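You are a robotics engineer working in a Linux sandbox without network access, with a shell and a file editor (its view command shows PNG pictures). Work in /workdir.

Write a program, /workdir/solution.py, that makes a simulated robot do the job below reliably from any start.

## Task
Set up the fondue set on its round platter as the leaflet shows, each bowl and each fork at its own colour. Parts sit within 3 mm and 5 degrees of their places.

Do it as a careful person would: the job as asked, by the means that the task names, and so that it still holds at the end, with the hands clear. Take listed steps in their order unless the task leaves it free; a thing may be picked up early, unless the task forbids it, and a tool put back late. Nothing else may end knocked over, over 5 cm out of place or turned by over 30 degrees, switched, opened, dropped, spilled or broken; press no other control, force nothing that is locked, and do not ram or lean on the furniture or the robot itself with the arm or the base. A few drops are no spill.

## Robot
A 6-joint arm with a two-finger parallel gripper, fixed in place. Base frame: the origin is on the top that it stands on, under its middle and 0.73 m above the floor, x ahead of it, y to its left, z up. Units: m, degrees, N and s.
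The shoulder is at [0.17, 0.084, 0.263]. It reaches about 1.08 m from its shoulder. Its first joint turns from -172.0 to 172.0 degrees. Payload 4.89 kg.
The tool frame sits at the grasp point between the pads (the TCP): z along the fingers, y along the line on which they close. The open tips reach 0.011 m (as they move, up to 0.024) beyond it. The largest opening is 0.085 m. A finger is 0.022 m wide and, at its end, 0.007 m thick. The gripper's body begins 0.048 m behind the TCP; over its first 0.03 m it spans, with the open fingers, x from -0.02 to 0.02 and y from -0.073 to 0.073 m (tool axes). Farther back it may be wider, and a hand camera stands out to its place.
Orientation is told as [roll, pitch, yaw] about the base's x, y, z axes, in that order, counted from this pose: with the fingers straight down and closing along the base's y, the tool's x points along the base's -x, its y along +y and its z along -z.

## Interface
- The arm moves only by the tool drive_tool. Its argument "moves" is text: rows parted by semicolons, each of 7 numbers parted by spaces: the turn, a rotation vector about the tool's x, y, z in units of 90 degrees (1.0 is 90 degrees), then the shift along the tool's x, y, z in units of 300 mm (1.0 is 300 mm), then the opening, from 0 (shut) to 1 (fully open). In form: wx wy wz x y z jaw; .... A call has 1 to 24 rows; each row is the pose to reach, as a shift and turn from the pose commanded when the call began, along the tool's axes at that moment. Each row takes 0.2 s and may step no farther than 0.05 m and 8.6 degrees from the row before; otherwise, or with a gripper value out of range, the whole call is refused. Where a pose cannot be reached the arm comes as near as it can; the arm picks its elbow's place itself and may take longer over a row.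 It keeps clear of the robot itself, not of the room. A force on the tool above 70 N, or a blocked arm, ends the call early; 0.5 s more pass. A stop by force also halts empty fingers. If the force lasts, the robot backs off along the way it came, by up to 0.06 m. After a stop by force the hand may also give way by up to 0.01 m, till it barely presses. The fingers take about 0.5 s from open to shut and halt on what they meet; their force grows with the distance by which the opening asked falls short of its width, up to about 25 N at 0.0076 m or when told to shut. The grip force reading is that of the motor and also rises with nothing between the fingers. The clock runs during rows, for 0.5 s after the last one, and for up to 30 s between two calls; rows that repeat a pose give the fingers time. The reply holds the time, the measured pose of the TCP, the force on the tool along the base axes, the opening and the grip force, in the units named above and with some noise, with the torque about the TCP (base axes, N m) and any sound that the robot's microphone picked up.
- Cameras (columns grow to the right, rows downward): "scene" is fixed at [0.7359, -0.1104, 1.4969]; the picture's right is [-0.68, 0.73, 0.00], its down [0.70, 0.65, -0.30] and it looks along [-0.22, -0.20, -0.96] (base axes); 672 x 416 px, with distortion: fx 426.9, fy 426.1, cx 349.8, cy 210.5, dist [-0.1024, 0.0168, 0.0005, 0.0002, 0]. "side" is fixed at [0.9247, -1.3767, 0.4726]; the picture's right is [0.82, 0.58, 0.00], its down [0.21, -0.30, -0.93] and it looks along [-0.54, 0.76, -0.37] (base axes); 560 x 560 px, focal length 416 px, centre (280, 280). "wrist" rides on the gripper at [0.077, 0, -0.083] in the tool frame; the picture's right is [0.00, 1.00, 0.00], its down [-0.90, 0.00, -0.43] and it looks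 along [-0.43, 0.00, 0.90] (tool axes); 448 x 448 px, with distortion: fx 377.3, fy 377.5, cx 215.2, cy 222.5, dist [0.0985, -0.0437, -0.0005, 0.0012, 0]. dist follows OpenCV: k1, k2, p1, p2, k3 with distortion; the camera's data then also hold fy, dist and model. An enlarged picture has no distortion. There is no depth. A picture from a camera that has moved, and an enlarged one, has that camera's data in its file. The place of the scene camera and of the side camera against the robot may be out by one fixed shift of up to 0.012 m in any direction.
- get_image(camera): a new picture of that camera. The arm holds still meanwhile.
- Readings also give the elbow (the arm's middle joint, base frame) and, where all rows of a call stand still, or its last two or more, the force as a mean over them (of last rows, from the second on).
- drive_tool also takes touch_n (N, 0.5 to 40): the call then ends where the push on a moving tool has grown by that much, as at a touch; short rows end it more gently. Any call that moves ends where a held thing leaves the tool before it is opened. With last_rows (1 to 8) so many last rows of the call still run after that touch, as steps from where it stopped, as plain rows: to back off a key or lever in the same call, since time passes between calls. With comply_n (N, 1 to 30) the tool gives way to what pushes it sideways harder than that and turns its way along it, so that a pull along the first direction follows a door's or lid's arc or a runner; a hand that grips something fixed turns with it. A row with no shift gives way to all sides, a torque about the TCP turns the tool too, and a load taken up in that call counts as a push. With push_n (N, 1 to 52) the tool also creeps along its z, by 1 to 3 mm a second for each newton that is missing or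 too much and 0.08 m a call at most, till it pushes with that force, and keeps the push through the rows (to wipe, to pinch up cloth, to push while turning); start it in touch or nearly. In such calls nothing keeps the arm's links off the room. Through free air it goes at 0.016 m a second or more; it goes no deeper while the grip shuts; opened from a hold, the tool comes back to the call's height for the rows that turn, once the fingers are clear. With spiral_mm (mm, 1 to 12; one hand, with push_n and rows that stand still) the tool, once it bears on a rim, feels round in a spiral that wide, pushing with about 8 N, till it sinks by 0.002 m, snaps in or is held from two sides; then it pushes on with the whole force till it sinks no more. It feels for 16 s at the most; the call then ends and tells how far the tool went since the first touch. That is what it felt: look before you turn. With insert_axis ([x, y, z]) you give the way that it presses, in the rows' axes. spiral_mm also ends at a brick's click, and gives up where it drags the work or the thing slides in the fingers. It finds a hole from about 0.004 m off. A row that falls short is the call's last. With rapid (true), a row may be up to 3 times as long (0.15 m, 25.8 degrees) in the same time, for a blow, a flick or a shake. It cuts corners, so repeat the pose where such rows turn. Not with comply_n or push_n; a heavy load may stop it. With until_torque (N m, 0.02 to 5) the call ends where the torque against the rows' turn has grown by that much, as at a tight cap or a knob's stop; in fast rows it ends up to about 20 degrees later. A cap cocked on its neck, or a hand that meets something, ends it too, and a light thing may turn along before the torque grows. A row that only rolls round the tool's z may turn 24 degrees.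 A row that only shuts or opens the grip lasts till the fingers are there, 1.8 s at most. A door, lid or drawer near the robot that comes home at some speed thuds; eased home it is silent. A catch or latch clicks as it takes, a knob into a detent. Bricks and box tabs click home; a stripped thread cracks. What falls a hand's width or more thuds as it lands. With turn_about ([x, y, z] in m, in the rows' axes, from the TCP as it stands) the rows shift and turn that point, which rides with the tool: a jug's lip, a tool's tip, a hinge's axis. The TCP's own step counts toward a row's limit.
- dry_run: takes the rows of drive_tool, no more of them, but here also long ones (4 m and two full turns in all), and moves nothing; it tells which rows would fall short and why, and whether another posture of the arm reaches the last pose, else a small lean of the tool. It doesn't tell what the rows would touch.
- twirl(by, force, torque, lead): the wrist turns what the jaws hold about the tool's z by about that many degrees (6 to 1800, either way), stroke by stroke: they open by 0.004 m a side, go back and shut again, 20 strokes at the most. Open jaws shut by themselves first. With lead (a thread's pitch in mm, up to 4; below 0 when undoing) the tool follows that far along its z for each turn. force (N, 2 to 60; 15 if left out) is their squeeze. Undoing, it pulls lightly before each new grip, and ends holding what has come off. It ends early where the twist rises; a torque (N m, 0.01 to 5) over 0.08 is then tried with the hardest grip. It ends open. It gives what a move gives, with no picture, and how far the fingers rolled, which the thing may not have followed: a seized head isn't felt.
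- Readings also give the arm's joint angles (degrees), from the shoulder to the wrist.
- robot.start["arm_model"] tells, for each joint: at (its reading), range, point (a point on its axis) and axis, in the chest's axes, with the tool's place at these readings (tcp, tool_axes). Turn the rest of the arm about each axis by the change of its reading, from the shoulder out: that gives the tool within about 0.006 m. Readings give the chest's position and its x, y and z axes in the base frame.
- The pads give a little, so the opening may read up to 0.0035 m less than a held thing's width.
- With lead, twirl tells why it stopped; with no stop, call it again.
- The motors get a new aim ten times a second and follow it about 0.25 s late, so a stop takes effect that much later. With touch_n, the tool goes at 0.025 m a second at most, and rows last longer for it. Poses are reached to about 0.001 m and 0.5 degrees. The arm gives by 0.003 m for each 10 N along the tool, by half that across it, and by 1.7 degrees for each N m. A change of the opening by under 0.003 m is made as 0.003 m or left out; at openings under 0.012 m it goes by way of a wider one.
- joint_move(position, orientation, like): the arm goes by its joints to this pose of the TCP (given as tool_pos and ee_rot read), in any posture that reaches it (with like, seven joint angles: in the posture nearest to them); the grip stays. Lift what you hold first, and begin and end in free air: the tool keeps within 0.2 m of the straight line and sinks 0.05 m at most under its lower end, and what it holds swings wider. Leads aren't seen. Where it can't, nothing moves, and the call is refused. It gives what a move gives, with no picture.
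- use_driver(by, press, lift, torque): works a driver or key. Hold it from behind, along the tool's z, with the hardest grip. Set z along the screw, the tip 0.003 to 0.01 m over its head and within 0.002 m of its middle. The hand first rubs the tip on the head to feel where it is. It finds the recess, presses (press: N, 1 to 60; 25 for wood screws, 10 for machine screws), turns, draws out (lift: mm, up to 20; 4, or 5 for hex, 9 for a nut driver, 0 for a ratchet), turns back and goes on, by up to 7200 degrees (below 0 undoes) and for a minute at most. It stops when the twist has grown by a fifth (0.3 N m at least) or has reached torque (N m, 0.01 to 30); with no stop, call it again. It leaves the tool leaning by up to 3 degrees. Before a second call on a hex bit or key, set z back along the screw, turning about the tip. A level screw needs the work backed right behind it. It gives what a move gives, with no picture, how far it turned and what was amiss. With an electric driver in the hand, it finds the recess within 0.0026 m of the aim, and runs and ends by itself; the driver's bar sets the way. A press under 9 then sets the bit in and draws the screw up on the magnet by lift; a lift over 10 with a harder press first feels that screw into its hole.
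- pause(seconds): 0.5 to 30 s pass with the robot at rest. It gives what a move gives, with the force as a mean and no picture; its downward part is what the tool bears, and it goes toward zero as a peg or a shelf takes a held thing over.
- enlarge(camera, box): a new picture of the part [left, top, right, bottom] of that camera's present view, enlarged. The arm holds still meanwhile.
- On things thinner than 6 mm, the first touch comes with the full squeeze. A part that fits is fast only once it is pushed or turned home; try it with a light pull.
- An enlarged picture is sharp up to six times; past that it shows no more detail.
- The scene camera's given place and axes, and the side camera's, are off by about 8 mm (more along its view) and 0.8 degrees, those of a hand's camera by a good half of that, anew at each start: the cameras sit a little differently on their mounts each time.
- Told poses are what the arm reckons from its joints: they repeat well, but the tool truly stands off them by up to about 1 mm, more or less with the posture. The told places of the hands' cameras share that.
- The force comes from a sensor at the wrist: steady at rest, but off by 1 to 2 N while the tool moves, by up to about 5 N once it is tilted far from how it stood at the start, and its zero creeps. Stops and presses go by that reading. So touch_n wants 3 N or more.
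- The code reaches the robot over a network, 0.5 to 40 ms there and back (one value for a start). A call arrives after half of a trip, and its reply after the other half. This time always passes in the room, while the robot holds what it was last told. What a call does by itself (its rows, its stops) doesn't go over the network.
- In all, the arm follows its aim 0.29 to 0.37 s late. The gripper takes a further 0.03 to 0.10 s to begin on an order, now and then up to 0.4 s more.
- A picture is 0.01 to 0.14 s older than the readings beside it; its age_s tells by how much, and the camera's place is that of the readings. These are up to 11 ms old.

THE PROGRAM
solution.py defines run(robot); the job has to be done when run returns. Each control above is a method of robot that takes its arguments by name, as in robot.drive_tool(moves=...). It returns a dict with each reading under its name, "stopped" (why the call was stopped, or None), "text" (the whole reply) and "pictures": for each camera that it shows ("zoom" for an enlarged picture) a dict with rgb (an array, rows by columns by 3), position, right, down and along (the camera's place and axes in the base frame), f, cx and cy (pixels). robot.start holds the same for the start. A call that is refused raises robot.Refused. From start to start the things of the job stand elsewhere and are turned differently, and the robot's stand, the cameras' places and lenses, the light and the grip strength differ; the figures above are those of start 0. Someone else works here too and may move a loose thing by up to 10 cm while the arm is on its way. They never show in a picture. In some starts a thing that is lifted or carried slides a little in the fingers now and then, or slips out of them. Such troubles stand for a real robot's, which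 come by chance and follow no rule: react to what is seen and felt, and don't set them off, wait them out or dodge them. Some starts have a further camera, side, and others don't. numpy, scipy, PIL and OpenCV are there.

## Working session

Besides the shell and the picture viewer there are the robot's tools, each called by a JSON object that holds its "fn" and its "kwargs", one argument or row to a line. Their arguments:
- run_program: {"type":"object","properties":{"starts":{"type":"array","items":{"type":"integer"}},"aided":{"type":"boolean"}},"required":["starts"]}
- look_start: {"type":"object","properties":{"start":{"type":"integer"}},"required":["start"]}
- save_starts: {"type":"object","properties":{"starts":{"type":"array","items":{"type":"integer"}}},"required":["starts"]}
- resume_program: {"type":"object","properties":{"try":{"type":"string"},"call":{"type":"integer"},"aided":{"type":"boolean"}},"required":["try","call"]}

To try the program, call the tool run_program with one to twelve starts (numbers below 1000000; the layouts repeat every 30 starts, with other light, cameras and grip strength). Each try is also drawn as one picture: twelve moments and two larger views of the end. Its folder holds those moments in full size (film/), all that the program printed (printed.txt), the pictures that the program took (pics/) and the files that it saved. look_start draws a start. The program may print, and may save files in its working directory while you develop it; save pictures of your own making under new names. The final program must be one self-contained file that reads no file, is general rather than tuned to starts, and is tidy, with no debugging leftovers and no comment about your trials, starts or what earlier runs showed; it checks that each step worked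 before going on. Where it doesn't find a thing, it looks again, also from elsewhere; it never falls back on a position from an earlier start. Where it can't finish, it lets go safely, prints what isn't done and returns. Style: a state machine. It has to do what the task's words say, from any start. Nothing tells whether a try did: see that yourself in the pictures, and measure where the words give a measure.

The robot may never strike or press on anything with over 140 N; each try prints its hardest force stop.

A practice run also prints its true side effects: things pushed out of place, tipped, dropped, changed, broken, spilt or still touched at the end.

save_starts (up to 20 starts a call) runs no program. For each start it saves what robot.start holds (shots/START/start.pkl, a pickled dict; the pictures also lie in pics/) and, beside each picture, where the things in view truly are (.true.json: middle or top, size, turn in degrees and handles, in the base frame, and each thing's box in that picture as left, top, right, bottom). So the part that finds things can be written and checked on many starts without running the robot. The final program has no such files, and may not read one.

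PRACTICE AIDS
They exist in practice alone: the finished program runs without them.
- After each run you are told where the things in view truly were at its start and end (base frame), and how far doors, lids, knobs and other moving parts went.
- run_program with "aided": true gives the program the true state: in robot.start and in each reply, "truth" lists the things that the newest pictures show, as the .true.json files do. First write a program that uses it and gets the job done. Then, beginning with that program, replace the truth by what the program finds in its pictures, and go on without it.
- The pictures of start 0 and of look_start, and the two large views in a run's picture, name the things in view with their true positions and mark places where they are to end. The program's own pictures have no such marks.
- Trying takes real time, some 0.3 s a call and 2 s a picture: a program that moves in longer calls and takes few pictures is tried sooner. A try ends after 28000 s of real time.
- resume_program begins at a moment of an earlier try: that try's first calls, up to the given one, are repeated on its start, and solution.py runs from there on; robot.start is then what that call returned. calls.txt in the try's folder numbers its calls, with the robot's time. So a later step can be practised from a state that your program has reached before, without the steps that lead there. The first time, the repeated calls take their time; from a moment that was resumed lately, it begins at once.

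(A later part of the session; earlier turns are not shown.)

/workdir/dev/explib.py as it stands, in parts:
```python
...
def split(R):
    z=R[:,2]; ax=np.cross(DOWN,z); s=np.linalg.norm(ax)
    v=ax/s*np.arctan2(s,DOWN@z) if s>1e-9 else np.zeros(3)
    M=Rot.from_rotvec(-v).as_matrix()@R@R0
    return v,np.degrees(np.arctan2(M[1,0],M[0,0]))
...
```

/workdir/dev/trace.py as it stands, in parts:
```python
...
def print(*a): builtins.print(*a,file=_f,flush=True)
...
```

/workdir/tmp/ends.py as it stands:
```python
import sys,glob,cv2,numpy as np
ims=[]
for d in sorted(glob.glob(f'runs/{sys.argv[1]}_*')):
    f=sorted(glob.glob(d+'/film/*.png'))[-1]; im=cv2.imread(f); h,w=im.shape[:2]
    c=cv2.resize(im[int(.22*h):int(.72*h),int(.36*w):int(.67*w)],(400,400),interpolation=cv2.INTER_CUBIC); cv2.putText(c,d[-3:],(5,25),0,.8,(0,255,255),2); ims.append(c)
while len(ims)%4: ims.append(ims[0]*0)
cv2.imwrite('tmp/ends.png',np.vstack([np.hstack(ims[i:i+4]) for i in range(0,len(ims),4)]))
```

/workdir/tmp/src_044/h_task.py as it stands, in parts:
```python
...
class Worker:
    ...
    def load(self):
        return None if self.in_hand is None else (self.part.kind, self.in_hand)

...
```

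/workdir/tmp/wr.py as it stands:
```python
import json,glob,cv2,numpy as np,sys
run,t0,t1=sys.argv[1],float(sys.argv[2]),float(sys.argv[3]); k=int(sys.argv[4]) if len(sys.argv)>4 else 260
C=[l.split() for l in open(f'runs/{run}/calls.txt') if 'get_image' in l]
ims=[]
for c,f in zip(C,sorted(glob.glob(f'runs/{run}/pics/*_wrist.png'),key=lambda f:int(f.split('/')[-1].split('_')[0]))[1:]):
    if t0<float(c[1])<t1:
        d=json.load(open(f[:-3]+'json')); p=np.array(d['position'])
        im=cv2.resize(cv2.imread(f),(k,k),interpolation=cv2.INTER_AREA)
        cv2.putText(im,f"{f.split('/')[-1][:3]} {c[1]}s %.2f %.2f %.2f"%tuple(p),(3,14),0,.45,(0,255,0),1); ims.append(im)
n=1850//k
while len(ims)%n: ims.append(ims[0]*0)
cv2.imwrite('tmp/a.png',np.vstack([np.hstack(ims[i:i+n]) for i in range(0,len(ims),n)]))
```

{"fn": "run_program", "kwargs": {
  "starts": [212,213,214,215,216,217,218,219,220,221,222,223]
}}

```text
start 212: the program ran to its end; ended at 1275 s after 773 calls; force stops 0; side effects: none; picture: runs/044_start212/film.png
truly, at the start (base frame, m): fondue platter middle [0.254, -0.482, 0.041], turned 86.0 degrees; spirit burner middle [0.394, -0.196, 0.023], turned 170.0 degrees; burner top middle [0.307, -0.264, 0.02], turned 90.0 degrees; iron pot stand middle [0.365, -0.739, 0.052], turned 92.0 degrees; fondue pot middle [0.135, -0.859, 0.05], turned 118.0 degrees; splash ring middle [0.384, -0.917, 0.022], turned 160.0 degrees; red sauce bowl middle [0.307, -0.112, 0.026], turned 90.0 degrees; red fondue fork middle [0.2, -0.17, 0.123], turned 90.0 degrees; yellow sauce bowl middle [0.497, -0.21, 0.018], turned 55.0 degrees; yellow fondue fork middle [0.199, -0.05, 0.123], turned 90.0 degrees; green sauce bowl middle [0.265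, -0.013, 0.026], turned 139.0 degrees; green fondue fork middle [0.2, -0.25, 0.123], turned 90.0 degrees; blue sauce bowl middle [0.384, -0.041, 0.026], turned 89.0 degrees; blue fondue fork middle [0.199, -0.09, 0.123], turned 90.0 degrees; white sauce bowl middle [0.395, -0.112, 0.026], turned 90.0 degrees; white fondue fork middle [0.2, -0.13, 0.123], turned 90.0 degrees
truly, at the end (base frame, m): fondue platter middle [0.254, -0.482, 0.041], turned 86.0 degrees; spirit burner middle [0.255, -0.482, 0.037], turned 166.0 degrees; burner top middle [0.255, -0.483, 0.057], turned 87.0 degrees; iron pot stand middle [0.255, -0.482, 0.066], turned 86.0 degrees; fondue pot middle [0.281, -0.442, 0.145], turned 57.0 degrees; splash ring middle [0.254, -0.483, 0.195], turned 146.0 degrees; red sauce bowl middle [0.147, -0.476, 0.04], turned 42.0 degrees; red fondue fork middle [0.152, -0.413, 0.137], turned 86.0 degrees; yellow sauce bowl middle [0.206, -0.385, 0.04], turned 57.0 degrees; yellow fondue fork middle [0.265, -0.356, 0.137], turned 87.0 degrees; green sauce bowl middle [0.314, -0.392, 0.04], turned 120.0 degrees; green fondue fork middle [0.369, -0.426, 0.137], turned 87.0 degrees; blue sauce bowl middle [0.362, -0.489, 0.04], turned 70.0 degrees; blue fondue fork middle [0.362, -0.552, 0.137], turned 89.0 degrees; white sauce bowl middle [0.303, -0.578, 0.04], turned 132.0 degrees; white fondue fork middle [0.249, -0.608, 0.137], turned 72.0 degrees
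APPROACH: the yellow bowl is not where it was seen
STRAIGHTEN: there is no free way
The fondue set is set up.

start 213: the program ran to its end; ended at 1211 s after 717 calls; force stops 0; side effects: none; picture: runs/044_start213/film.png
truly, at the start (base frame, m): fondue platter middle [0.322, -0.47, 0.041], turned 91.0 degrees; spirit burner middle [0.431, -0.262, 0.023], turned 89.0 degrees; burner top middle [0.343, -0.261, 0.02], turned 89.0 degrees; iron pot stand middle [0.464, -0.771, 0.05], turned -6.0 degrees; fondue pot middle [0.188, -0.886, 0.051], turned -174.0 degrees; splash ring middle [0.415, -0.916, 0.022], turned 86.0 degrees; red sauce bowl middle [0.346, -0.109, 0.026], turned 89.0 degrees; red fondue fork middle [0.237, -0.165, 0.123], turned 89.0 degrees; yellow sauce bowl middle [0.432, -0.186, 0.026], turned 89.0 degrees; yellow fondue fork middle [0.239, -0.045, 0.123], turned 89.0 degrees; green sauce bowl middle [0.347, -0.033, 0.026], turned 89.0 degrees; green fondue fork middle [0.236, -0.245, 0.123], turned 89.0 degrees; blue sauce bowl middle [0.518, -0.064, 0.018], turned 108.0 degrees; blue fondue fork middle [0.239, -0.085, 0.123], turned 89.0 degrees; white sauce bowl middle [0.519, -0.153, 0.018], turned 95.0 degrees; white fondue fork middle [0.238, -0.125, 0.123], turned 89.0 degrees
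truly, at the end (base frame, m): fondue platter middle [0.322, -0.47, 0.041], turned 91.0 degrees; spirit burner middle [0.322, -0.47, 0.037], turned 89.0 degrees; burner top middle [0.322, -0.47, 0.057], turned 91.0 degrees; iron pot stand middle [0.323, -0.47, 0.066], turned -29.0 degrees; fondue pot middle [0.346, -0.428, 0.145], turned 61.0 degrees; splash ring middle [0.322, -0.47, 0.195], turned 90.0 degrees; red sauce bowl middle [0.214, -0.471, 0.04], turned 15.0 degrees; red fondue fork middle [0.214, -0.408, 0.137], turned 91.0 degrees; yellow sauce bowl middle [0.266, -0.378, 0.04], turned 16.0 degrees; yellow fondue fork middle [0.323, -0.344, 0.137], turned 89.0 degrees; green sauce bowl middle [0.375, -0.376, 0.04], turned 14.0 degrees; green fondue fork middle [0.432, -0.406, 0.137], turned 90.0 degrees; blue sauce bowl middle [0.431, -0.468, 0.04], turned 109.0 degrees; blue fondue fork middle [0.433, -0.532, 0.137], turned 93.0 degrees; white sauce bowl middle [0.377, -0.563, 0.04], turned 111.0 degrees; white fondue fork middle [0.326, -0.596, 0.137], turned 85.0 degrees
LIFT: stopped in row 5: the held thing left the tool; the commanded pose is now the measured one
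The fondue set is set up.

start 214: the program ran to its end; ended at 1703 s after 1002 calls; force stops 0; side effects: none; picture: runs/044_start214/film.png
truly, at the start (base frame, m): fondue platter middle [0.298, -0.475, 0.041], turned 88.0 degrees; spirit burner middle [0.443, -0.263, 0.023], turned 90.0 degrees; burner top middle [0.355, -0.263, 0.02], turned 90.0 degrees; iron pot stand middle [0.493, -0.718, 0.047], turned 178.0 degrees; fondue pot middle [0.188, -0.797, 0.051], turned 179.0 degrees; splash ring middle [0.461, -0.917, 0.022], turned 105.0 degrees; red sauce bowl middle [0.355, -0.111, 0.026], turned 90.0 degrees; red fondue fork middle [0.247, -0.17, 0.123], turned 90.0 degrees; yellow sauce bowl middle [0.443, -0.187, 0.026], turned 90.0 degrees; yellow fondue fork middle [0.247, -0.05, 0.123], turned 90.0 degrees; green sauce bowl middle [0.321, -0.021, 0.026], turned 132.0 degrees; green fondue fork middle [0.247, -0.25, 0.123], turned 90.0 degrees; blue sauce bowl middle [0.443, -0.035, 0.026], turned 90.0 degrees; blue fondue fork middle [0.247, -0.09, 0.123], turned 90.0 degrees; white sauce bowl middle [0.443, -0.111, 0.026], turned 90.0 degrees; white fondue fork middle [0.247, -0.13, 0.123], turned 90.0 degrees
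truly, at the end (base frame, m): fondue platter middle [0.298, -0.475, 0.041], turned 88.0 degrees; spirit burner middle [0.298, -0.476, 0.037], turned 119.0 degrees; burner top middle [0.298, -0.476, 0.057], turned 88.0 degrees; iron pot stand middle [0.298, -0.475, 0.066], turned -152.0 degrees; fondue pot middle [0.323, -0.435, 0.145], turned 58.0 degrees; splash ring middle [0.298, -0.476, 0.195], turned 88.0 degrees; red sauce bowl middle [0.19, -0.472, 0.04], turned 29.0 degrees; red fondue fork middle [0.189, -0.409, 0.137], turned 82.0 degrees; yellow sauce bowl middle [0.247, -0.381, 0.04], turned 14.0 degrees; yellow fondue fork middle [0.299, -0.349, 0.137], turned 89.0 degrees; green sauce bowl middle [0.355, -0.384, 0.04], turned 116.0 degrees; green fondue fork middle [0.411, -0.416, 0.137], turned 87.0 degrees; blue sauce bowl middle [0.405, -0.479, 0.04], turned 89.0 degrees; blue fondue fork middle [0.407, -0.541, 0.137], turned 88.0 degrees; white sauce bowl middle [0.35, -0.57, 0.04], turned 133.0 degrees; white fondue fork middle [0.296, -0.601, 0.137], turned 87.0 degrees
LOWER: the stand does not go down into its place
GRASP: the fingers met something on their way to the white fork
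APPROACH: there is no room to take hold of the blue fork
The fondue set is set up.

start 215: the program ran to its end; ended at 1185 s after 711 calls; force stops 0; side effects: none; picture: runs/044_start215/film.png
truly, at the start (base frame, m): fondue platter middle [0.301, -0.483, 0.041], turned 86.0 degrees; spirit burner middle [0.531, -0.201, 0.015], turned 21.0 degrees; burner top middle [0.355, -0.263, 0.02], turned 90.0 degrees; iron pot stand middle [0.502, -0.759, 0.047], turned 40.0 degrees; fondue pot middle [0.167, -0.821, 0.051], turned 173.0 degrees; splash ring middle [0.432, -0.934, 0.022], turned 5.0 degrees; red sauce bowl middle [0.333, -0.109, 0.026], turned 179.0 degrees; red fondue fork middle [0.247, -0.17, 0.123], turned 90.0 degrees; yellow sauce bowl middle [0.443, -0.187, 0.026], turned 90.0 degrees; yellow fondue fork middle [0.246, -0.05, 0.123], turned 90.0 degrees; green sauce bowl middle [0.355, -0.035, 0.026], turned 90.0 degrees; green fondue fork middle [0.247, -0.25, 0.123], turned 90.0 degrees; blue sauce bowl middle [0.462, -0.019, 0.026], turned 73.0 degrees; blue fondue fork middle [0.247, -0.09, 0.123], turned 90.0 degrees; white sauce bowl middle [0.463, -0.109, 0.026], turned -82.0 degrees; white fondue fork middle [0.247, -0.13, 0.123], turned 90.0 degrees
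truly, at the end (base frame, m): fondue platter middle [0.301, -0.483, 0.041], turned 86.0 degrees; spirit burner middle [0.301, -0.483, 0.037], turned 18.0 degrees; burner top middle [0.301, -0.483, 0.057], turned 87.0 degrees; iron pot stand middle [0.301, -0.484, 0.066], turned 86.0 degrees; fondue pot middle [0.328, -0.444, 0.145], turned 56.0 degrees; splash ring middle [0.301, -0.484, 0.195], turned 26.0 degrees; red sauce bowl middle [0.194, -0.477, 0.04], turned 85.0 degrees; red fondue fork middle [0.195, -0.413, 0.137], turned 86.0 degrees; yellow sauce bowl middle [0.253, -0.387, 0.04], turned 12.0 degrees; yellow fondue fork middle [0.31, -0.357, 0.137], turned 87.0 degrees; green sauce bowl middle [0.361, -0.394, 0.04], turned 29.0 degrees; green fondue fork middle [0.415, -0.428, 0.137], turned 78.0 degrees; blue sauce bowl middle [0.408, -0.491, 0.04], turned 70.0 degrees; blue fondue fork middle [0.408, -0.553, 0.137], turned 87.0 degrees; white sauce bowl middle [0.349, -0.58, 0.04], turned -25.0 degrees; white fondue fork middle [0.29, -0.609, 0.137], turned 87.0 degrees
The fondue set is set up.

start 216: the program ran to its end; ended at 907 s after 580 calls; force stops 0; side effects: none; picture: runs/044_start216/film.png
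truly, at the start (base frame, m): fondue platter middle [0.249, -0.467, 0.041], turned 90.0 degrees; spirit burner middle [0.395, -0.264, 0.023], turned 90.0 degrees; burner top middle [0.307, -0.264, 0.02], turned 90.0 degrees; iron pot stand middle [0.382, -0.732, 0.052], turned 90.0 degrees; fondue pot middle [0.157, -0.851, 0.05], turned 113.0 degrees; splash ring middle [0.436, -0.886, 0.022], turned 178.0 degrees; red sauce bowl middle [0.307, -0.112, 0.026], turned 90.0 degrees; red fondue fork middle [0.2, -0.17, 0.123], turned 90.0 degrees; yellow sauce bowl middle [0.455, -0.175, 0.022], turned -121.0 degrees; yellow fondue fork middle [0.2, -0.05, 0.123], turned 90.0 degrees; green sauce bowl middle [0.262, -0.018, 0.026], turned 91.0 degrees; green fondue fork middle [0.2, -0.25, 0.123], turned 90.0 degrees; blue sauce bowl middle [0.389, -0.065, 0.026], turned -16.0 degrees; blue fondue fork middle [0.2, -0.09, 0.123], turned 90.0 degrees; white sauce bowl middle [0.477, -0.082, 0.018], turned -19.0 degrees; white fondue fork middle [0.2, -0.13, 0.123], turned 90.0 degrees
truly, at the end (base frame, m): fondue platter middle [0.249, -0.467, 0.041], turned 90.0 degrees; spirit burner middle [0.25, -0.467, 0.037], turned 90.0 degrees; burner top middle [0.25, -0.468, 0.057], turned 90.0 degrees; iron pot stand middle [0.25, -0.467, 0.066], turned 90.0 degrees; fondue pot middle [0.273, -0.426, 0.145], turned 61.0 degrees; splash ring middle [0.249, -0.468, 0.195], turned 151.0 degrees; red sauce bowl middle [0.141, -0.468, 0.04], turned 31.0 degrees; red fondue fork middle [0.142, -0.405, 0.137], turned 90.0 degrees; yellow sauce bowl middle [0.194, -0.374, 0.04], turned 178.0 degrees; yellow fondue fork middle [0.246, -0.341, 0.137], turned 89.0 degrees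; green sauce bowl middle [0.303, -0.373, 0.04], turned 76.0 degrees; green fondue fork middle [0.36, -0.403, 0.137], turned 91.0 degrees; blue sauce bowl middle [0.357, -0.467, 0.04], turned -30.0 degrees; blue fondue fork middle [0.36, -0.529, 0.137], turned 90.0 degrees; white sauce bowl middle [0.304, -0.56, 0.04], turned -4.0 degrees; white fondue fork middle [0.252, -0.593, 0.137], turned 91.0 degrees
The fondue set is set up.

start 217: the program ran to its end; ended at 1576 s after 911 calls; force stops 0; side effects: none; picture: runs/044_start217/film.png
truly, at the start (base frame, m): fondue platter middle [0.268, -0.474, 0.041], turned 87.0 degrees; spirit burner middle [0.475, -0.131, 0.015], turned -75.0 degrees; burner top middle [0.307, -0.264, 0.02], turned 90.0 degrees; iron pot stand middle [0.372, -0.751, 0.052], turned 91.0 degrees; fondue pot middle [0.214, -0.813, 0.05], turned 91.0 degrees; splash ring middle [0.374, -0.912, 0.022], turned 91.0 degrees; red sauce bowl middle [0.307, -0.112, 0.026], turned 90.0 degrees; red fondue fork middle [0.2, -0.17, 0.123], turned 90.0 degrees; yellow sauce bowl middle [0.395, -0.188, 0.026], turned 90.0 degrees; yellow fondue fork middle [0.2, -0.05, 0.123], turned 90.0 degrees; green sauce bowl middle [0.278, -0.022, 0.026], turned 74.0 degrees; green fondue fork middle [0.2, -0.25, 0.123], turned 90.0 degrees; blue sauce bowl middle [0.395, -0.036, 0.026], turned 90.0 degrees; blue fondue fork middle [0.2, -0.09, 0.123], turned 90.0 degrees; white sauce bowl middle [0.395, -0.112, 0.026], turned 90.0 degrees; white fondue fork middle [0.2, -0.13, 0.123], turned 90.0 degrees
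truly, at the end (base frame, m): fondue platter middle [0.269, -0.474, 0.041], turned 87.0 degrees; spirit burner middle [0.269, -0.475, 0.037], turned -81.0 degrees; burner top middle [0.269, -0.475, 0.057], turned 87.0 degrees; iron pot stand middle [0.268, -0.475, 0.066], turned 87.0 degrees; fondue pot middle [0.294, -0.435, 0.145], turned 57.0 degrees; splash ring middle [0.269, -0.475, 0.195], turned 88.0 degrees; red sauce bowl middle [0.161, -0.47, 0.04], turned 13.0 degrees; red fondue fork middle [0.165, -0.406, 0.137], turned 86.0 degrees; yellow sauce bowl middle [0.218, -0.379, 0.04], turned -2.0 degrees; yellow fondue fork middle [0.276, -0.348, 0.137], turned 86.0 degrees; green sauce bowl middle [0.327, -0.384, 0.04], turned 57.0 degrees; green fondue fork middle [0.383, -0.416, 0.137], turned 85.0 degrees; blue sauce bowl middle [0.376, -0.48, 0.04], turned 88.0 degrees; blue fondue fork middle [0.373, -0.542, 0.137], turned 87.0 degrees; white sauce bowl middle [0.318, -0.57, 0.04], turned 132.0 degrees; white fondue fork middle [0.264, -0.599, 0.137], turned 86.0 degrees
APPROACH: the burner is not where it was seen
The fondue set is set up.

start 218: the program ran to its end; ended at 1646 s after 952 calls; force stops 0; side effects: none; picture: runs/044_start218/film.png
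truly, at the start (base frame, m): fondue platter middle [0.248, -0.483, 0.041], turned 92.0 degrees; spirit burner middle [0.395, -0.264, 0.023], turned 90.0 degrees; burner top middle [0.482, -0.186, 0.012], turned -5.0 degrees; iron pot stand middle [0.35, -0.756, 0.052], turned 95.0 degrees; fondue pot middle [0.171, -0.867, 0.05], turned -99.0 degrees; splash ring middle [0.394, -0.922, 0.022], turned 132.0 degrees; red sauce bowl middle [0.307, -0.112, 0.026], turned 90.0 degrees; red fondue fork middle [0.2, -0.17, 0.123], turned 90.0 degrees; yellow sauce bowl middle [0.395, -0.188, 0.026], turned 90.0 degrees; yellow fondue fork middle [0.2, -0.05, 0.123], turned 90.0 degrees; green sauce bowl middle [0.307, -0.036, 0.026], turned 90.0 degrees; green fondue fork middle [0.2, -0.25, 0.123], turned 90.0 degrees; blue sauce bowl middle [0.406, -0.018, 0.026], turned -167.0 degrees; blue fondue fork middle [0.2, -0.09, 0.123], turned 90.0 degrees; white sauce bowl middle [0.395, -0.112, 0.026], turned 90.0 degrees; white fondue fork middle [0.2, -0.13, 0.123], turned 90.0 degrees
truly, at the end (base frame, m): fondue platter middle [0.249, -0.483, 0.041], turned 92.0 degrees; spirit burner middle [0.249, -0.484, 0.037], turned 107.0 degrees; burner top middle [0.249, -0.483, 0.057], turned 2.0 degrees; iron pot stand middle [0.249, -0.484, 0.066], turned 92.0 degrees; fondue pot middle [0.27, -0.441, 0.145], turned 63.0 degrees; splash ring middle [0.248, -0.484, 0.195], turned 92.0 degrees; red sauce bowl middle [0.141, -0.487, 0.04], turned 18.0 degrees; red fondue fork middle [0.138, -0.426, 0.137], turned 109.0 degrees; yellow sauce bowl middle [0.191, -0.393, 0.04], turned 34.0 degrees; yellow fondue fork middle [0.239, -0.358, 0.137], turned 92.0 degrees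; green sauce bowl middle [0.299, -0.387, 0.04], turned 17.0 degrees; green fondue fork middle [0.356, -0.415, 0.137], turned 99.0 degrees; blue sauce bowl middle [0.356, -0.479, 0.04], turned -164.0 degrees; blue fondue fork middle [0.362, -0.542, 0.137], turned 93.0 degrees; white sauce bowl middle [0.306, -0.575, 0.04], turned 122.0 degrees; white fondue fork middle [0.255, -0.609, 0.137], turned 93.0 degrees
STRAIGHTEN: there is no free way
The fondue set is set up.

start 219: the program ran to its end; ended at 1171 s after 711 calls; force stops 0; side effects: none; picture: runs/044_start219/film.png
truly, at the start (base frame, m): fondue platter middle [0.308, -0.43, 0.041], turned 95.0 degrees; spirit burner middle [0.443, -0.213, 0.023], turned 90.0 degrees; burner top middle [0.355, -0.213, 0.02], turned 90.0 degrees; iron pot stand middle [0.42, -0.698, 0.052], turned 91.0 degrees; fondue pot middle [0.207, -0.824, 0.051], turned -111.0 degrees; splash ring middle [0.474, -0.874, 0.022], turned -93.0 degrees; red sauce bowl middle [0.355, -0.061, 0.026], turned 90.0 degrees; red fondue fork middle [0.247, -0.12, 0.123], turned 90.0 degrees; yellow sauce bowl middle [0.443, -0.137, 0.026], turned 90.0 degrees; yellow fondue fork middle [0.247, 0.0, 0.123], turned 90.0 degrees; green sauce bowl middle [0.355, 0.015, 0.026], turned 90.0 degrees; green fondue fork middle [0.247, -0.2, 0.123], turned 90.0 degrees; blue sauce bowl middle [0.458, 0.039, 0.026], turned -100.0 degrees; blue fondue fork middle [0.247, -0.04, 0.123], turned 90.0 degrees; white sauce bowl middle [0.547, -0.101, 0.018], turned 140.0 degrees; white fondue fork middle [0.247, -0.08, 0.123], turned 90.0 degrees
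truly, at the end (base frame, m): fondue platter middle [0.308, -0.43, 0.041], turned 95.0 degrees; spirit burner middle [0.309, -0.43, 0.037], turned 125.0 degrees; burner top middle [0.308, -0.43, 0.057], turned 95.0 degrees; iron pot stand middle [0.308, -0.431, 0.066], turned 95.0 degrees; fondue pot middle [0.328, -0.387, 0.145], turned 66.0 degrees; splash ring middle [0.308, -0.43, 0.195], turned -145.0 degrees; red sauce bowl middle [0.201, -0.44, 0.04], turned 21.0 degrees; red fondue fork middle [0.196, -0.377, 0.137], turned 97.0 degrees; yellow sauce bowl middle [0.246, -0.342, 0.04], turned -10.0 degrees; yellow fondue fork middle [0.295, -0.305, 0.137], turned 96.0 degrees; green sauce bowl middle [0.354, -0.333, 0.04], turned 20.0 degrees; green fondue fork middle [0.414, -0.358, 0.137], turned 95.0 degrees; blue sauce bowl middle [0.415, -0.421, 0.04], turned -94.0 degrees; blue fondue fork middle [0.425, -0.483, 0.137], turned 95.0 degrees; white sauce bowl middle [0.369, -0.519, 0.04], turned 115.0 degrees; white fondue fork middle [0.321, -0.555, 0.137], turned 96.0 degrees
The fondue set is set up.

start 220: the program ran to its end; ended at 1663 s after 957 calls; force stops 0; side effects: none; picture: runs/044_start220/film.png
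truly, at the start (base frame, m): fondue platter middle [0.307, -0.483, 0.041], turned 92.0 degrees; spirit burner middle [0.443, -0.263, 0.023], turned 90.0 degrees; burner top middle [0.524, -0.193, 0.012], turned -109.0 degrees; iron pot stand middle [0.431, -0.737, 0.052], turned 92.0 degrees; fondue pot middle [0.213, -0.85, 0.051], turned -79.0 degrees; splash ring middle [0.436, -0.898, 0.022], turned 92.0 degrees; red sauce bowl middle [0.355, -0.111, 0.026], turned 90.0 degrees; red fondue fork middle [0.247, -0.17, 0.123], turned 90.0 degrees; yellow sauce bowl middle [0.443, -0.187, 0.026], turned 90.0 degrees; yellow fondue fork middle [0.247, -0.05, 0.123], turned 90.0 degrees; green sauce bowl middle [0.307, -0.028, 0.026], turned -27.0 degrees; green fondue fork middle [0.247, -0.25, 0.123], turned 90.0 degrees; blue sauce bowl middle [0.491, -0.026, 0.024], turned -82.0 degrees; blue fondue fork middle [0.247, -0.09, 0.123], turned 90.0 degrees; white sauce bowl middle [0.443, -0.111, 0.026], turned 90.0 degrees; white fondue fork middle [0.247, -0.13, 0.123], turned 90.0 degrees
truly, at the end (base frame, m): fondue platter middle [0.307, -0.483, 0.041], turned 92.0 degrees; spirit burner middle [0.308, -0.484, 0.037], turned 122.0 degrees; burner top middle [0.307, -0.483, 0.057], turned -88.0 degrees; iron pot stand middle [0.307, -0.483, 0.066], turned 93.0 degrees; fondue pot middle [0.329, -0.441, 0.145], turned 61.0 degrees; splash ring middle [0.307, -0.484, 0.195], turned 92.0 degrees; red sauce bowl middle [0.2, -0.488, 0.04], turned 32.0 degrees; red fondue fork middle [0.194, -0.425, 0.137], turned 92.0 degrees; yellow sauce bowl middle [0.249, -0.392, 0.04], turned 17.0 degrees; yellow fondue fork middle [0.303, -0.357, 0.137], turned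 92.0 degrees; green sauce bowl middle [0.357, -0.388, 0.04], turned -40.0 degrees; green fondue fork middle [0.416, -0.416, 0.137], turned 93.0 degrees; blue sauce bowl middle [0.415, -0.48, 0.04], turned -111.0 degrees; blue fondue fork middle [0.421, -0.542, 0.137], turned 92.0 degrees; white sauce bowl middle [0.364, -0.575, 0.04], turned 32.0 degrees; white fondue fork middle [0.314, -0.609, 0.137], turned 93.0 degrees
GRASP: the pot is not between the fingers
GRASP: the pot is not between the fingers
GRASP: the pot is not between the fingers
The fondue set is set up.

start 221: the program ran to its end; ended at 949 s after 602 calls; force stops 0; side effects: none; picture: runs/044_start221/film.png
truly, at the start (base frame, m): fondue platter middle [0.321, -0.473, 0.041], turned 90.0 degrees; spirit burner middle [0.432, -0.212, 0.023], turned -90.0 degrees; burner top middle [0.355, -0.263, 0.02], turned 90.0 degrees; iron pot stand middle [0.429, -0.758, 0.052], turned 83.0 degrees; fondue pot middle [0.232, -0.845, 0.051], turned -106.0 degrees; splash ring middle [0.469, -0.923, 0.022], turned -16.0 degrees; red sauce bowl middle [0.355, -0.111, 0.026], turned 90.0 degrees; red fondue fork middle [0.247, -0.17, 0.123], turned 90.0 degrees; yellow sauce bowl middle [0.527, -0.171, 0.018], turned -103.0 degrees; yellow fondue fork middle [0.247, -0.05, 0.123], turned 90.0 degrees; green sauce bowl middle [0.311, -0.028, 0.026], turned -159.0 degrees; green fondue fork middle [0.247, -0.25, 0.123], turned 90.0 degrees; blue sauce bowl middle [0.443, -0.035, 0.026], turned 90.0 degrees; blue fondue fork middle [0.247, -0.09, 0.123], turned 90.0 degrees; white sauce bowl middle [0.443, -0.111, 0.026], turned 90.0 degrees; white fondue fork middle [0.247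, -0.13, 0.123], turned 90.0 degrees
truly, at the end (base frame, m): fondue platter middle [0.321, -0.473, 0.041], turned 90.0 degrees; spirit burner middle [0.321, -0.473, 0.037], turned -93.0 degrees; burner top middle [0.321, -0.473, 0.057], turned 90.0 degrees; iron pot stand middle [0.321, -0.473, 0.066], turned 90.0 degrees; fondue pot middle [0.345, -0.433, 0.145], turned 60.0 degrees; splash ring middle [0.321, -0.474, 0.195], turned 31.0 degrees; red sauce bowl middle [0.213, -0.474, 0.04], turned 30.0 degrees; red fondue fork middle [0.214, -0.41, 0.137], turned 90.0 degrees; yellow sauce bowl middle [0.267, -0.38, 0.04], turned 152.0 degrees; yellow fondue fork middle [0.318, -0.347, 0.137], turned 90.0 degrees; green sauce bowl middle [0.375, -0.38, 0.04], turned 171.0 degrees; green fondue fork middle [0.432, -0.41, 0.137], turned 89.0 degrees; blue sauce bowl middle [0.429, -0.473, 0.04], turned 90.0 degrees; blue fondue fork middle [0.432, -0.536, 0.137], turned 89.0 degrees; white sauce bowl middle [0.376, -0.566, 0.04], turned 120.0 degrees; white fondue fork middle [0.324, -0.599, 0.137], turned 90.0 degrees
The fondue set is set up.

start 222: the program ran to its end; ended at 1848 s after 1405 calls; force stops 0; side effects: none; picture: runs/044_start222/film.png
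truly, at the start (base frame, m): fondue platter middle [0.268, -0.473, 0.041], turned 88.0 degrees; spirit burner middle [0.475, -0.194, 0.015], turned 97.0 degrees; burner top middle [0.307, -0.264, 0.02], turned 90.0 degrees; iron pot stand middle [0.44, -0.739, 0.049], turned -102.0 degrees; fondue pot middle [0.166, -0.782, 0.05], turned -87.0 degrees; splash ring middle [0.433, -0.92, 0.022], turned -16.0 degrees; red sauce bowl middle [0.307, -0.112, 0.026], turned 90.0 degrees; red fondue fork middle [0.2, -0.17, 0.123], turned 90.0 degrees; yellow sauce bowl middle [0.395, -0.188, 0.026], turned 90.0 degrees; yellow fondue fork middle [0.2, -0.05, 0.123], turned 90.0 degrees; green sauce bowl middle [0.262, -0.037, 0.026], turned -1.0 degrees; green fondue fork middle [0.2, -0.25, 0.123], turned 90.0 degrees; blue sauce bowl middle [0.433, -0.037, 0.026], turned 171.0 degrees; blue fondue fork middle [0.2, -0.09, 0.123], turned 90.0 degrees; white sauce bowl middle [0.395, -0.112, 0.026], turned 90.0 degrees; white fondue fork middle [0.2, -0.13, 0.123], turned 90.0 degrees
truly, at the end (base frame, m): fondue platter middle [0.268, -0.473, 0.041], turned 88.0 degrees; spirit burner middle [0.268, -0.473, 0.037], turned 80.0 degrees; burner top middle [0.267, -0.473, 0.057], turned 88.0 degrees; iron pot stand middle [0.268, -0.473, 0.066], turned -152.0 degrees; fondue pot middle [0.293, -0.432, 0.145], turned 58.0 degrees; splash ring middle [0.268, -0.473, 0.195], turned -92.0 degrees; red sauce bowl middle [0.16, -0.47, 0.04], turned 13.0 degrees; red fondue fork middle [0.159, -0.406, 0.137], turned 89.0 degrees; yellow sauce bowl middle [0.216, -0.378, 0.04], turned 14.0 degrees; yellow fondue fork middle [0.274, -0.347, 0.137], turned 96.0 degrees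; green sauce bowl middle [0.325, -0.381, 0.04], turned -17.0 degrees; green fondue fork middle [0.381, -0.413, 0.137], turned 88.0 degrees; blue sauce bowl middle [0.376, -0.476, 0.04], turned -145.0 degrees; blue fondue fork middle [0.376, -0.539, 0.137], turned 88.0 degrees; white sauce bowl middle [0.319, -0.567, 0.04], turned 148.0 degrees; white fondue fork middle [0.266, -0.599, 0.137], turned 89.0 degrees
CARRY: the platter keeps showing somewhere else
CARRY: the platter keeps showing somewhere else
The fondue set is set up.

start 223: the program ran to its end; ended at 947 s after 622 calls; force stops 0; side effects: none; picture: runs/044_start223/film.png
truly, at the start (base frame, m): fondue platter middle [0.299, -0.477, 0.041], turned 87.0 degrees; spirit burner middle [0.443, -0.263, 0.023], turned 90.0 degrees; burner top middle [0.528, -0.232, 0.012], turned 118.0 degrees; iron pot stand middle [0.503, -0.724, 0.05], turned -9.0 degrees; fondue pot middle [0.224, -0.868, 0.051], turned -78.0 degrees; splash ring middle [0.409, -0.906, 0.022], turned 171.0 degrees; red sauce bowl middle [0.355, -0.111, 0.026], turned 90.0 degrees; red fondue fork middle [0.247, -0.17, 0.123], turned 90.0 degrees; yellow sauce bowl middle [0.443, -0.187, 0.026], turned 90.0 degrees; yellow fondue fork middle [0.247, -0.05, 0.123], turned 90.0 degrees; green sauce bowl middle [0.327, -0.023, 0.026], turned -35.0 degrees; green fondue fork middle [0.247, -0.25, 0.123], turned 90.0 degrees; blue sauce bowl middle [0.443, -0.035, 0.026], turned 90.0 degrees; blue fondue fork middle [0.247, -0.09, 0.123], turned 90.0 degrees; white sauce bowl middle [0.443, -0.111, 0.026], turned 90.0 degrees; white fondue fork middle [0.247, -0.13, 0.123], turned 90.0 degrees
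truly, at the end (base frame, m): fondue platter middle [0.299, -0.477, 0.041], turned 87.0 degrees; spirit burner middle [0.299, -0.477, 0.037], turned 102.0 degrees; burner top middle [0.3, -0.477, 0.057], turned 132.0 degrees; iron pot stand middle [0.298, -0.477, 0.066], turned -33.0 degrees; fondue pot middle [0.324, -0.438, 0.145], turned 56.0 degrees; splash ring middle [0.298, -0.477, 0.195], turned -151.0 degrees; red sauce bowl middle [0.191, -0.471, 0.04], turned 28.0 degrees; red fondue fork middle [0.196, -0.408, 0.137], turned 87.0 degrees; yellow sauce bowl middle [0.25, -0.381, 0.04], turned 11.0 degrees; yellow fondue fork middle [0.308, -0.351, 0.137], turned 87.0 degrees; green sauce bowl middle [0.358, -0.387, 0.04], turned -39.0 degrees; green fondue fork middle [0.409, -0.42, 0.137], turned 87.0 degrees; blue sauce bowl middle [0.406, -0.482, 0.04], turned 87.0 degrees; blue fondue fork middle [0.407, -0.546, 0.137], turned 87.0 degrees; white sauce bowl middle [0.348, -0.573, 0.04], turned 87.0 degrees; white fondue fork middle [0.293, -0.602, 0.137], turned 87.0 degrees
GRASP: the pot is not between the fingers
The fondue set is set up.
```

```bash
cd /workdir
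cat > tmp/m044.txt <<'EOF'
212|254 482 86|255 482|255 483|255 482 86|281 442 57|254 483 146|147 476|152 413|206 385|265 356|314 392|369 426|362 489|362 552|303 578|249 608
213|322 470 91|322 470|322 470|323 470 -29|346 428 61|322 470 90|214 471|214 408|266 378|323 344|375 376|432 406|431 468|433 532|377 563|326 596
214|298 475 88|298 476|298 476|298 475 -152|323 435 58|298 476 88|190 472|189 409|247 381|299 349|355 384|411 416|405 479|407 541|350 570|296 601
215|301 483 86|301 483|301 483|301 484 86|328 444 56|301 484 26|194 477|195 413|253 387|310 357|361 394|415 428|408 491|408 553|349 580|290 609
216|249 467 90|250 467|250 468|250 467 90|273 426 61|249 468 151|141 468|142 405|194 374|246 341|303 373|360 403|357 467|360 529|304 560|252 593
217|269 474 87|269 475|269 475|268 475 87|294 435 57|269 475 88|161 470|165 406|218 379|276 348|327 384|383 416|376 480|373 542|318 570|264 599
218|249 483 92|249 484|249 483|249 484 92|270 441 63|248 484 92|141 487|138 426|191 393|239 358|299 387|356 415|356 479|362 542|306 575|255 609
219|308 430 95|309 430|308 430|308 431 95|328 387 66|308 430 -145|201 440|196 377|246 342|295 305|354 333|414 358|415 421|425 483|369 519|321 555
220|307 483 92|308 484|307 483|307 483 93|329 441 61|307 484 92|200 488|194 425|249 392|303 357|357 388|416 416|415 480|421 542|364 575|314 609
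221|321 473 90|321 473|321 473|321 473 90|345 433 60|321 474 31|213 474|214 410|267 380|318 347|375 380|432 410|429 473|432 536|376 566|324 599
222|268 473 88|268 473|267 473|268 473 -152|293 432 58|268 473 -92|160 470|159 406|216 378|274 347|325 381|381 413|376 476|376 539|319 567|266 599
223|299 477 87|299 477|300 477|298 477 -33|324 438 56|298 477 -151|191 471|196 408|250 381|308 351|358 387|409 420|406 482|407 546|348 573|293 602
EOF
python3 dev/measure.py tmp/m044.txt; python3 dev/capmeasure.py 044 tmp/m044.txt; python3 tmp/ends.py 044
```

```text
212 burner 1.0 top 1.4 stand 1.0/-0.5 pot 0.9/0.5 ring 1.0/-0.5 bowls max 1.0 forks [2.8 3.4 2.5 3.2 2.7]
213 burner 0.0 top 0.0 stand 1.0/0.2 pot 0.7/0.2 ring 0.0/-0.8 bowls max 1.4 forks [1.9 2.8 2.1 1.4 2.3]
214 burner 1.0 top 1.0 stand 0.0/-0.3 pot 0.8/-0.3 ring 1.0/-0.3 bowls max 1.0 forks [2.1 2.8 2.4 2.1 1.8]
215 burner 0.0 top 0.0 stand 1.0/-0.3 pot 0.8/-0.3 ring 1.0/-0.3 bowls max 1.2 forks [1.4 1.1 1.5 2.4 2.9]
216 burner 1.0 top 1.4 stand 1.0/-0.3 pot 1.2/0.7 ring 1.0/0.7 bowls max 0.8 forks [2.2 2.3 2.6 1.8 2.3]
217 burner 1.0 top 1.0 stand 1.4/-0.5 pot 1.7/-0.4 ring 1.0/0.5 bowls max 1.5 forks [2.  1.5 2.5 2.  0.8]
218 burner 1.0 top 0.0 stand 1.0/-0.2 pot 1.1/0.8 ring 1.4/-0.2 bowls max 1.2 forks [1.5 5.1 1.2 1.8 1.1]
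219 burner 1.0 top 0.0 stand 1.0/0.2 pot 1.0/1.2 ring 0.0/0.2 bowls max 0.9 forks [1.8 2.4 2.8 3.2 2.4]
220 burner 1.4 top 0.0 stand 0.0/0.8 pot 1.3/-1.2 ring 1.0/-0.2 bowls max 1.1 forks [2.  0.8 2.6 2.9 2.3]
221 burner 0.0 top 0.0 stand 0.0/-0.2 pot 1.6/-0.2 ring 1.0/0.8 bowls max 0.8 forks [2.2 2.5 2.4 2.  2.5]
222 burner 0.0 top 1.0 stand 0.0/-0.4 pot 0.5/-0.4 ring 0.0/-0.4 bowls max 0.8 forks [2.2 2.6 2.5 0.9 1.4]
223 burner 0.0 top 1.0 stand 1.0/0.0 pot 2.0/-1.0 ring 1.0/2.0 bowls max 0.8 forks [2.5 2.5 2.  2.6 0.8]
forks mean 2.18 sd 0.72 max 5.1, over 3: 4 of 60
212 re:n2 c3.5 m2.7 t0.4 pu:n6 c2.5 m2.3 t0.1 wh:n15 c3.6 m2.0 t0.8 bl:n10 c3.5 m1.6 t1.0 ye:n1 c3.4 m1.8 t0.9 gr:n1 c3.3 m2.0 t0.7
213 re:n1 c3.0 m2.3 t0.3 pu:n1 c2.2 m2.2 t0.3 wh:n18 c3.1 m1.6 t0.8 bl:n3 c1.8 m1.4 t0.2 ye:n3 c3.2 m2.4 t0.4 gr:n4 c2.3 m1.6 t0.4
214 re:n13 c1.8 m1.1 t0.4 pu:n5 c3.4 m2.8 t0.3 wh:n21 c0.5 m0.5 t0.2 bl:n4 c2.8 m1.6 t0.6 ye:n9 c3.1 m3.1 t0.2 gr:n4 c3.4 m1.9 t0.8
215 re:n3 c0.4 m1.2 t0.5 pu:n1 c3.1 m2.6 t0.3 wh:n3 c3.1 m2.4 t0.5 bl:n3 c3.6 m2.4 t0.6 ye:n4 c1.9 m1.6 t0.4 gr:n16 c3.2 m2.2 t0.7
216 re:n4 c2.7 m2.2 t0.3 pu:n1 c2.4 m1.9 t0.3 wh:n1 c3.1 m2.6 t0.3 bl:n1 c3.5 m1.8 t0.9 ye:n3 c3.1 m2.4 t0.4 gr:n4 c3.2 m2.7 t0.3
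217 re:n4 c3.6 m2.5 t0.6 pu:n4 c3.5 m2.9 t0.3 wh:n25 c3.5 m2.0 t0.7 bl:n5 c0.2 m1.0 t0.6 ye:n10 c3.2 m2.0 t0.7 gr:n5 c3.6 m2.7 t0.5
218 re:n10 c3.7 m2.5 t1.2 pu:n9 c0.8 m0.9 t0.1 wh:n1 c0.7 m0.6 t0.0 bl:n18 c3.4 m2.2 t0.6 ye:n3 c2.7 m2.0 t0.3 gr:n13 c2.7 m1.3 t0.8
219 re:n7 c3.3 m2.4 t0.5 pu:n5 c2.2 m1.4 t0.4 wh:n5 c3.3 m2.2 t0.6 bl:n6 c3.7 m2.4 t0.7 ye:n1 c3.4 m3.1 t0.2 gr:n3 c3.5 m1.8 t0.9
220 re:n7 c3.3 m1.5 t0.9 pu:n24 c2.8 m1.9 t0.5 wh:n2 c2.7 m1.6 t0.5 bl:n3 c3.5 m1.7 t0.9 ye:n3 c3.1 m1.8 t0.7 gr:n13 c3.9 m2.1 t0.9
221 re:n1 c3.4 m2.4 t0.5 pu:n3 c3.0 m1.7 t0.6 wh:n1 c3.4 m2.0 t0.7 bl:n4 c3.4 m1.9 t0.8 ye:n1 c3.4 m2.5 t0.4 gr:n4 c3.3 m1.9 t0.7
222 re:n1 c3.2 m1.6 t0.9 pu:n2 c0.2 m0.7 t0.3 wh:n2 c3.0 m1.8 t0.6 bl:n7 c1.5 m1.0 t0.3 ye:n6 c3.4 m2.4 t0.5 gr:n7 c3.5 m1.8 t0.9
223 re:n2 c3.4 m3.0 t0.2 pu:n1 c2.4 m2.3 t0.1 wh:n1 c1.2 m0.9 t0.2 bl:n2 c3.5 m1.9 t0.8 ye:n3 c3.6 m2.6 t0.5 gr:n3 c3.3 m2.5 t0.5
```

View /workdir/tmp/ends.png

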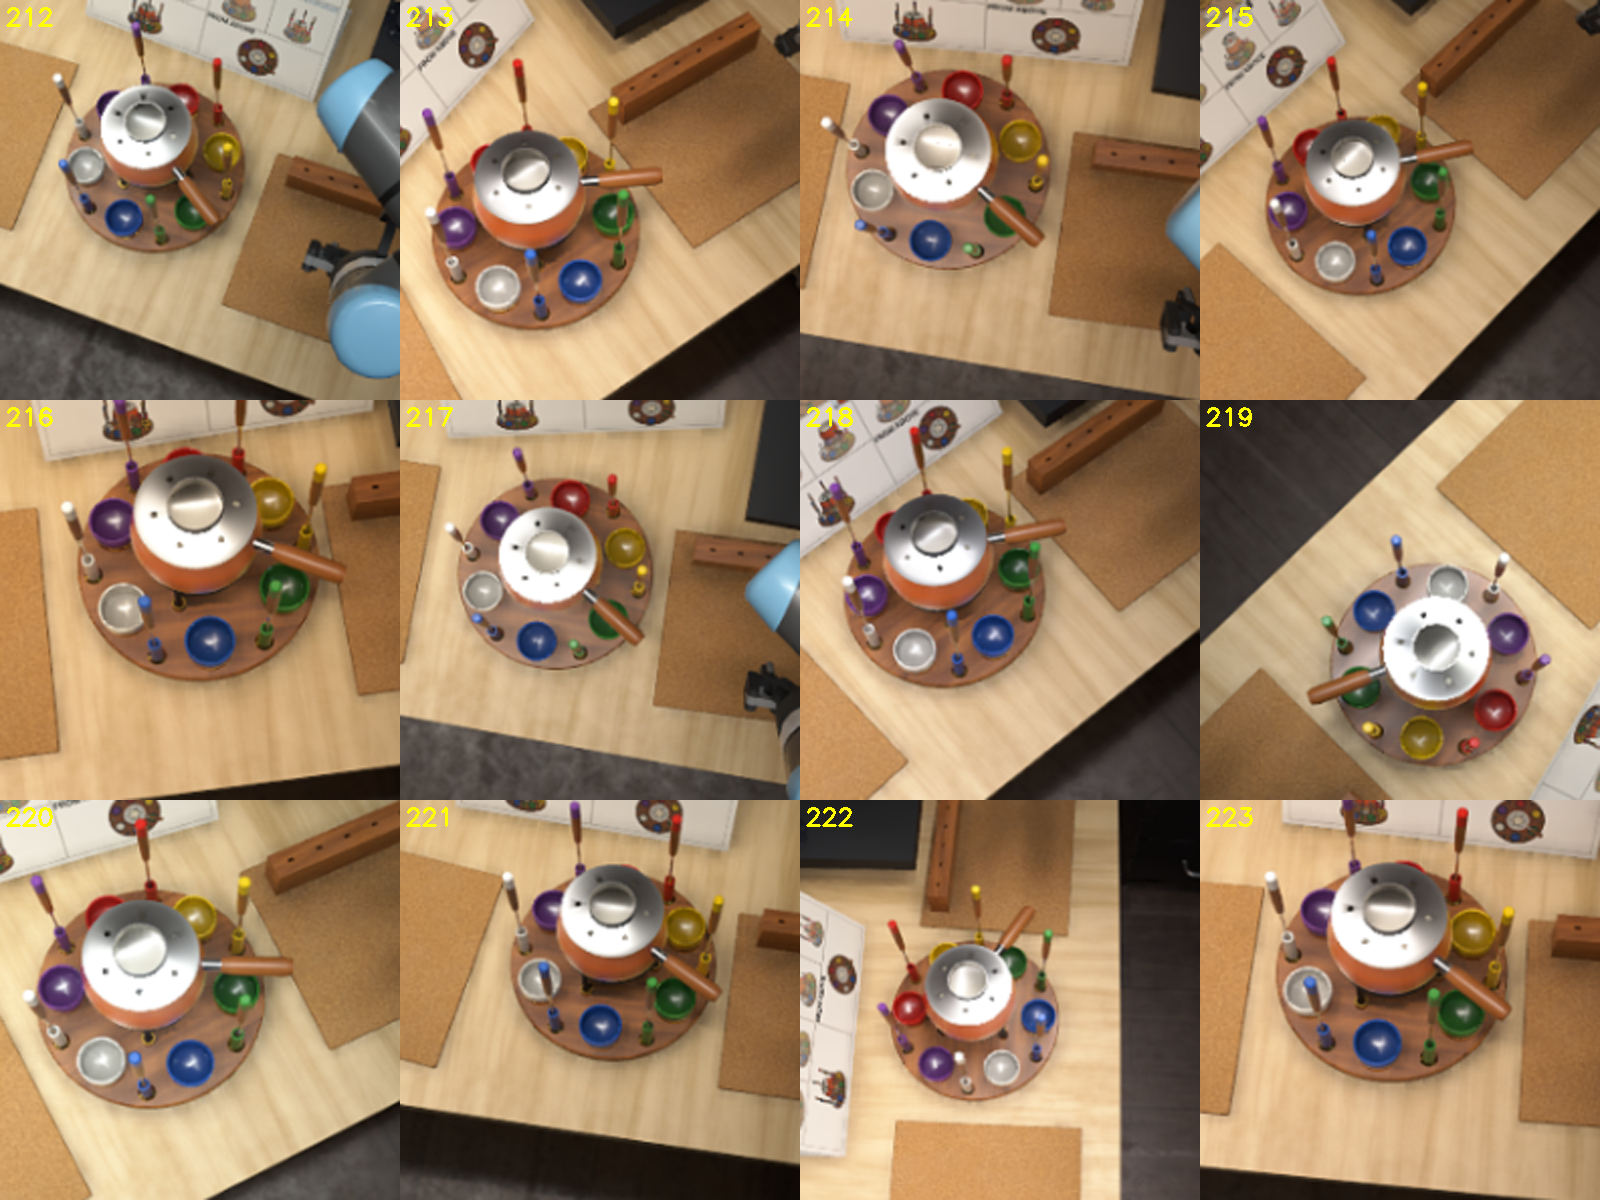

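```bash
cd /workdir; python3 - <<'EOF'
import json,glob,numpy as np
run='044_start222'
C=[l.split() for l in open(f'runs/{run}/calls.txt')]
G=[c for c in C if 'get_image' in c]; E=[int(c[0]) for c in C if 'enlarge' in c]
F=sorted(glob.glob(f'runs/{run}/pics/*_wrist.json'),key=lambda f:int(f.split('/')[-1].split('_')[0]))[1:]
print(len(G),len(F),len(E),E[:1],E[-1:])
for c,f in list(zip(G,F))[::12]: print(c[0],c[1],np.round(json.load(open(f))['position'],2).tolist(),end=' | ')
print(); print(np.histogram(E,np.arange(0,1500,100))[0])
EOF
```

```text
570 570 24 [1095] [1372]
3 3.8 [0.35, -0.12, 0.6] | 30 95.5 [0.54, -0.15, 0.11] | 58 127.2 [0.42, -0.42, 0.15] | 95 184.0 [0.22, -0.46, 0.16] | 127 224.4 [0.5, -0.38, 0.16] | 155 257.1 [0.28, -0.57, 0.17] | 187 300.6 [0.39, -0.17, 0.2] | 215 336.0 [0.16, -0.45, 0.17] | 252 394.3 [0.44, -0.18, 0.48] | 281 436.6 [0.21, -0.65, 0.4] | 307 473.3 [0.25, -0.39, 0.49] | 331 496.9 [0.3, -0.38, 0.28] | 355 521.0 [0.25, -0.39, 0.49] | 379 545.1 [0.25, -0.39, 0.49] | 403 568.7 [0.3, -0.38, 0.28] | 427 591.5 [0.29, -0.39, 0.34] | 451 614.9 [0.29, -0.39, 0.34] | 475 638.4 [0.29, -0.39, 0.34] | 499 660.8 [0.25, -0.4, 0.49] | 523 683.9 [0.29, -0.39, 0.28] | 547 706.9 [0.3, -0.38, 0.35] | 571 730.2 [0.29, -0.39, 0.34] | 595 753.5 [0.3, -0.38, 0.34] | 619 777.0 [0.3, -0.38, 0.35] | 643 800.4 [0.3, -0.39, 0.35] | 667 823.8 [0.3, -0.38, 0.35] | 691 847.2 [0.29, -0.39, 0.35] | 715 870.6 [0.3, -0.39, 0.34] | 739 893.9 [0.3, -0.38, 0.35] | 763 917.1 [0.3, -0.39, 0.34] | 787 939.7 [0.25, -0.4, 0.49] | 811 963.2 [0.25, -0.4, 0.49] | 835 986.8 [0.29, -0.39, 0.28] | 859 1010.1 [0.3, -0.39, 0.28] | 883 1033.3 [0.3, -0.39, 0.28] | 907 1056.7 [0.25, -0.4, 0.49] | 932 1082.3 [0.25, -0.4, 0.49] | 956 1106.3 [0.3, -0.39, 0.34] | 980 1130.1 [0.3, -0.39, 0.35] |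 1005 1158.5 [0.2, -0.81, 0.25] | 1035 1206.0 [0.32, -0.4, 0.28] | 1066 1246.0 [0.46, -0.94, 0.2] | 1099 1297.2 [0.11, -0.41, 0.43] | 1156 1390.2 [0.3, -0.59, 0.43] | 1216 1501.1 [0.19, -0.63, 0.43] | 1276 1607.5 [0.2, -0.4, 0.43] | 1336 1716.0 [0.32, -0.47, 0.43] | 1386 1805.6 [0.28, -0.39, 0.45] | 
[ 0  0  0  0  0  0  0  0  0  0  2  7 11  4]
```

```bash
cd /workdir && python3 tmp/wr.py 044_start222 455 497 300 && python3 -c "
import cv2; print(cv2.imread('tmp/a.png').shape)"
```

```text
(1200, 1800, 3)
```

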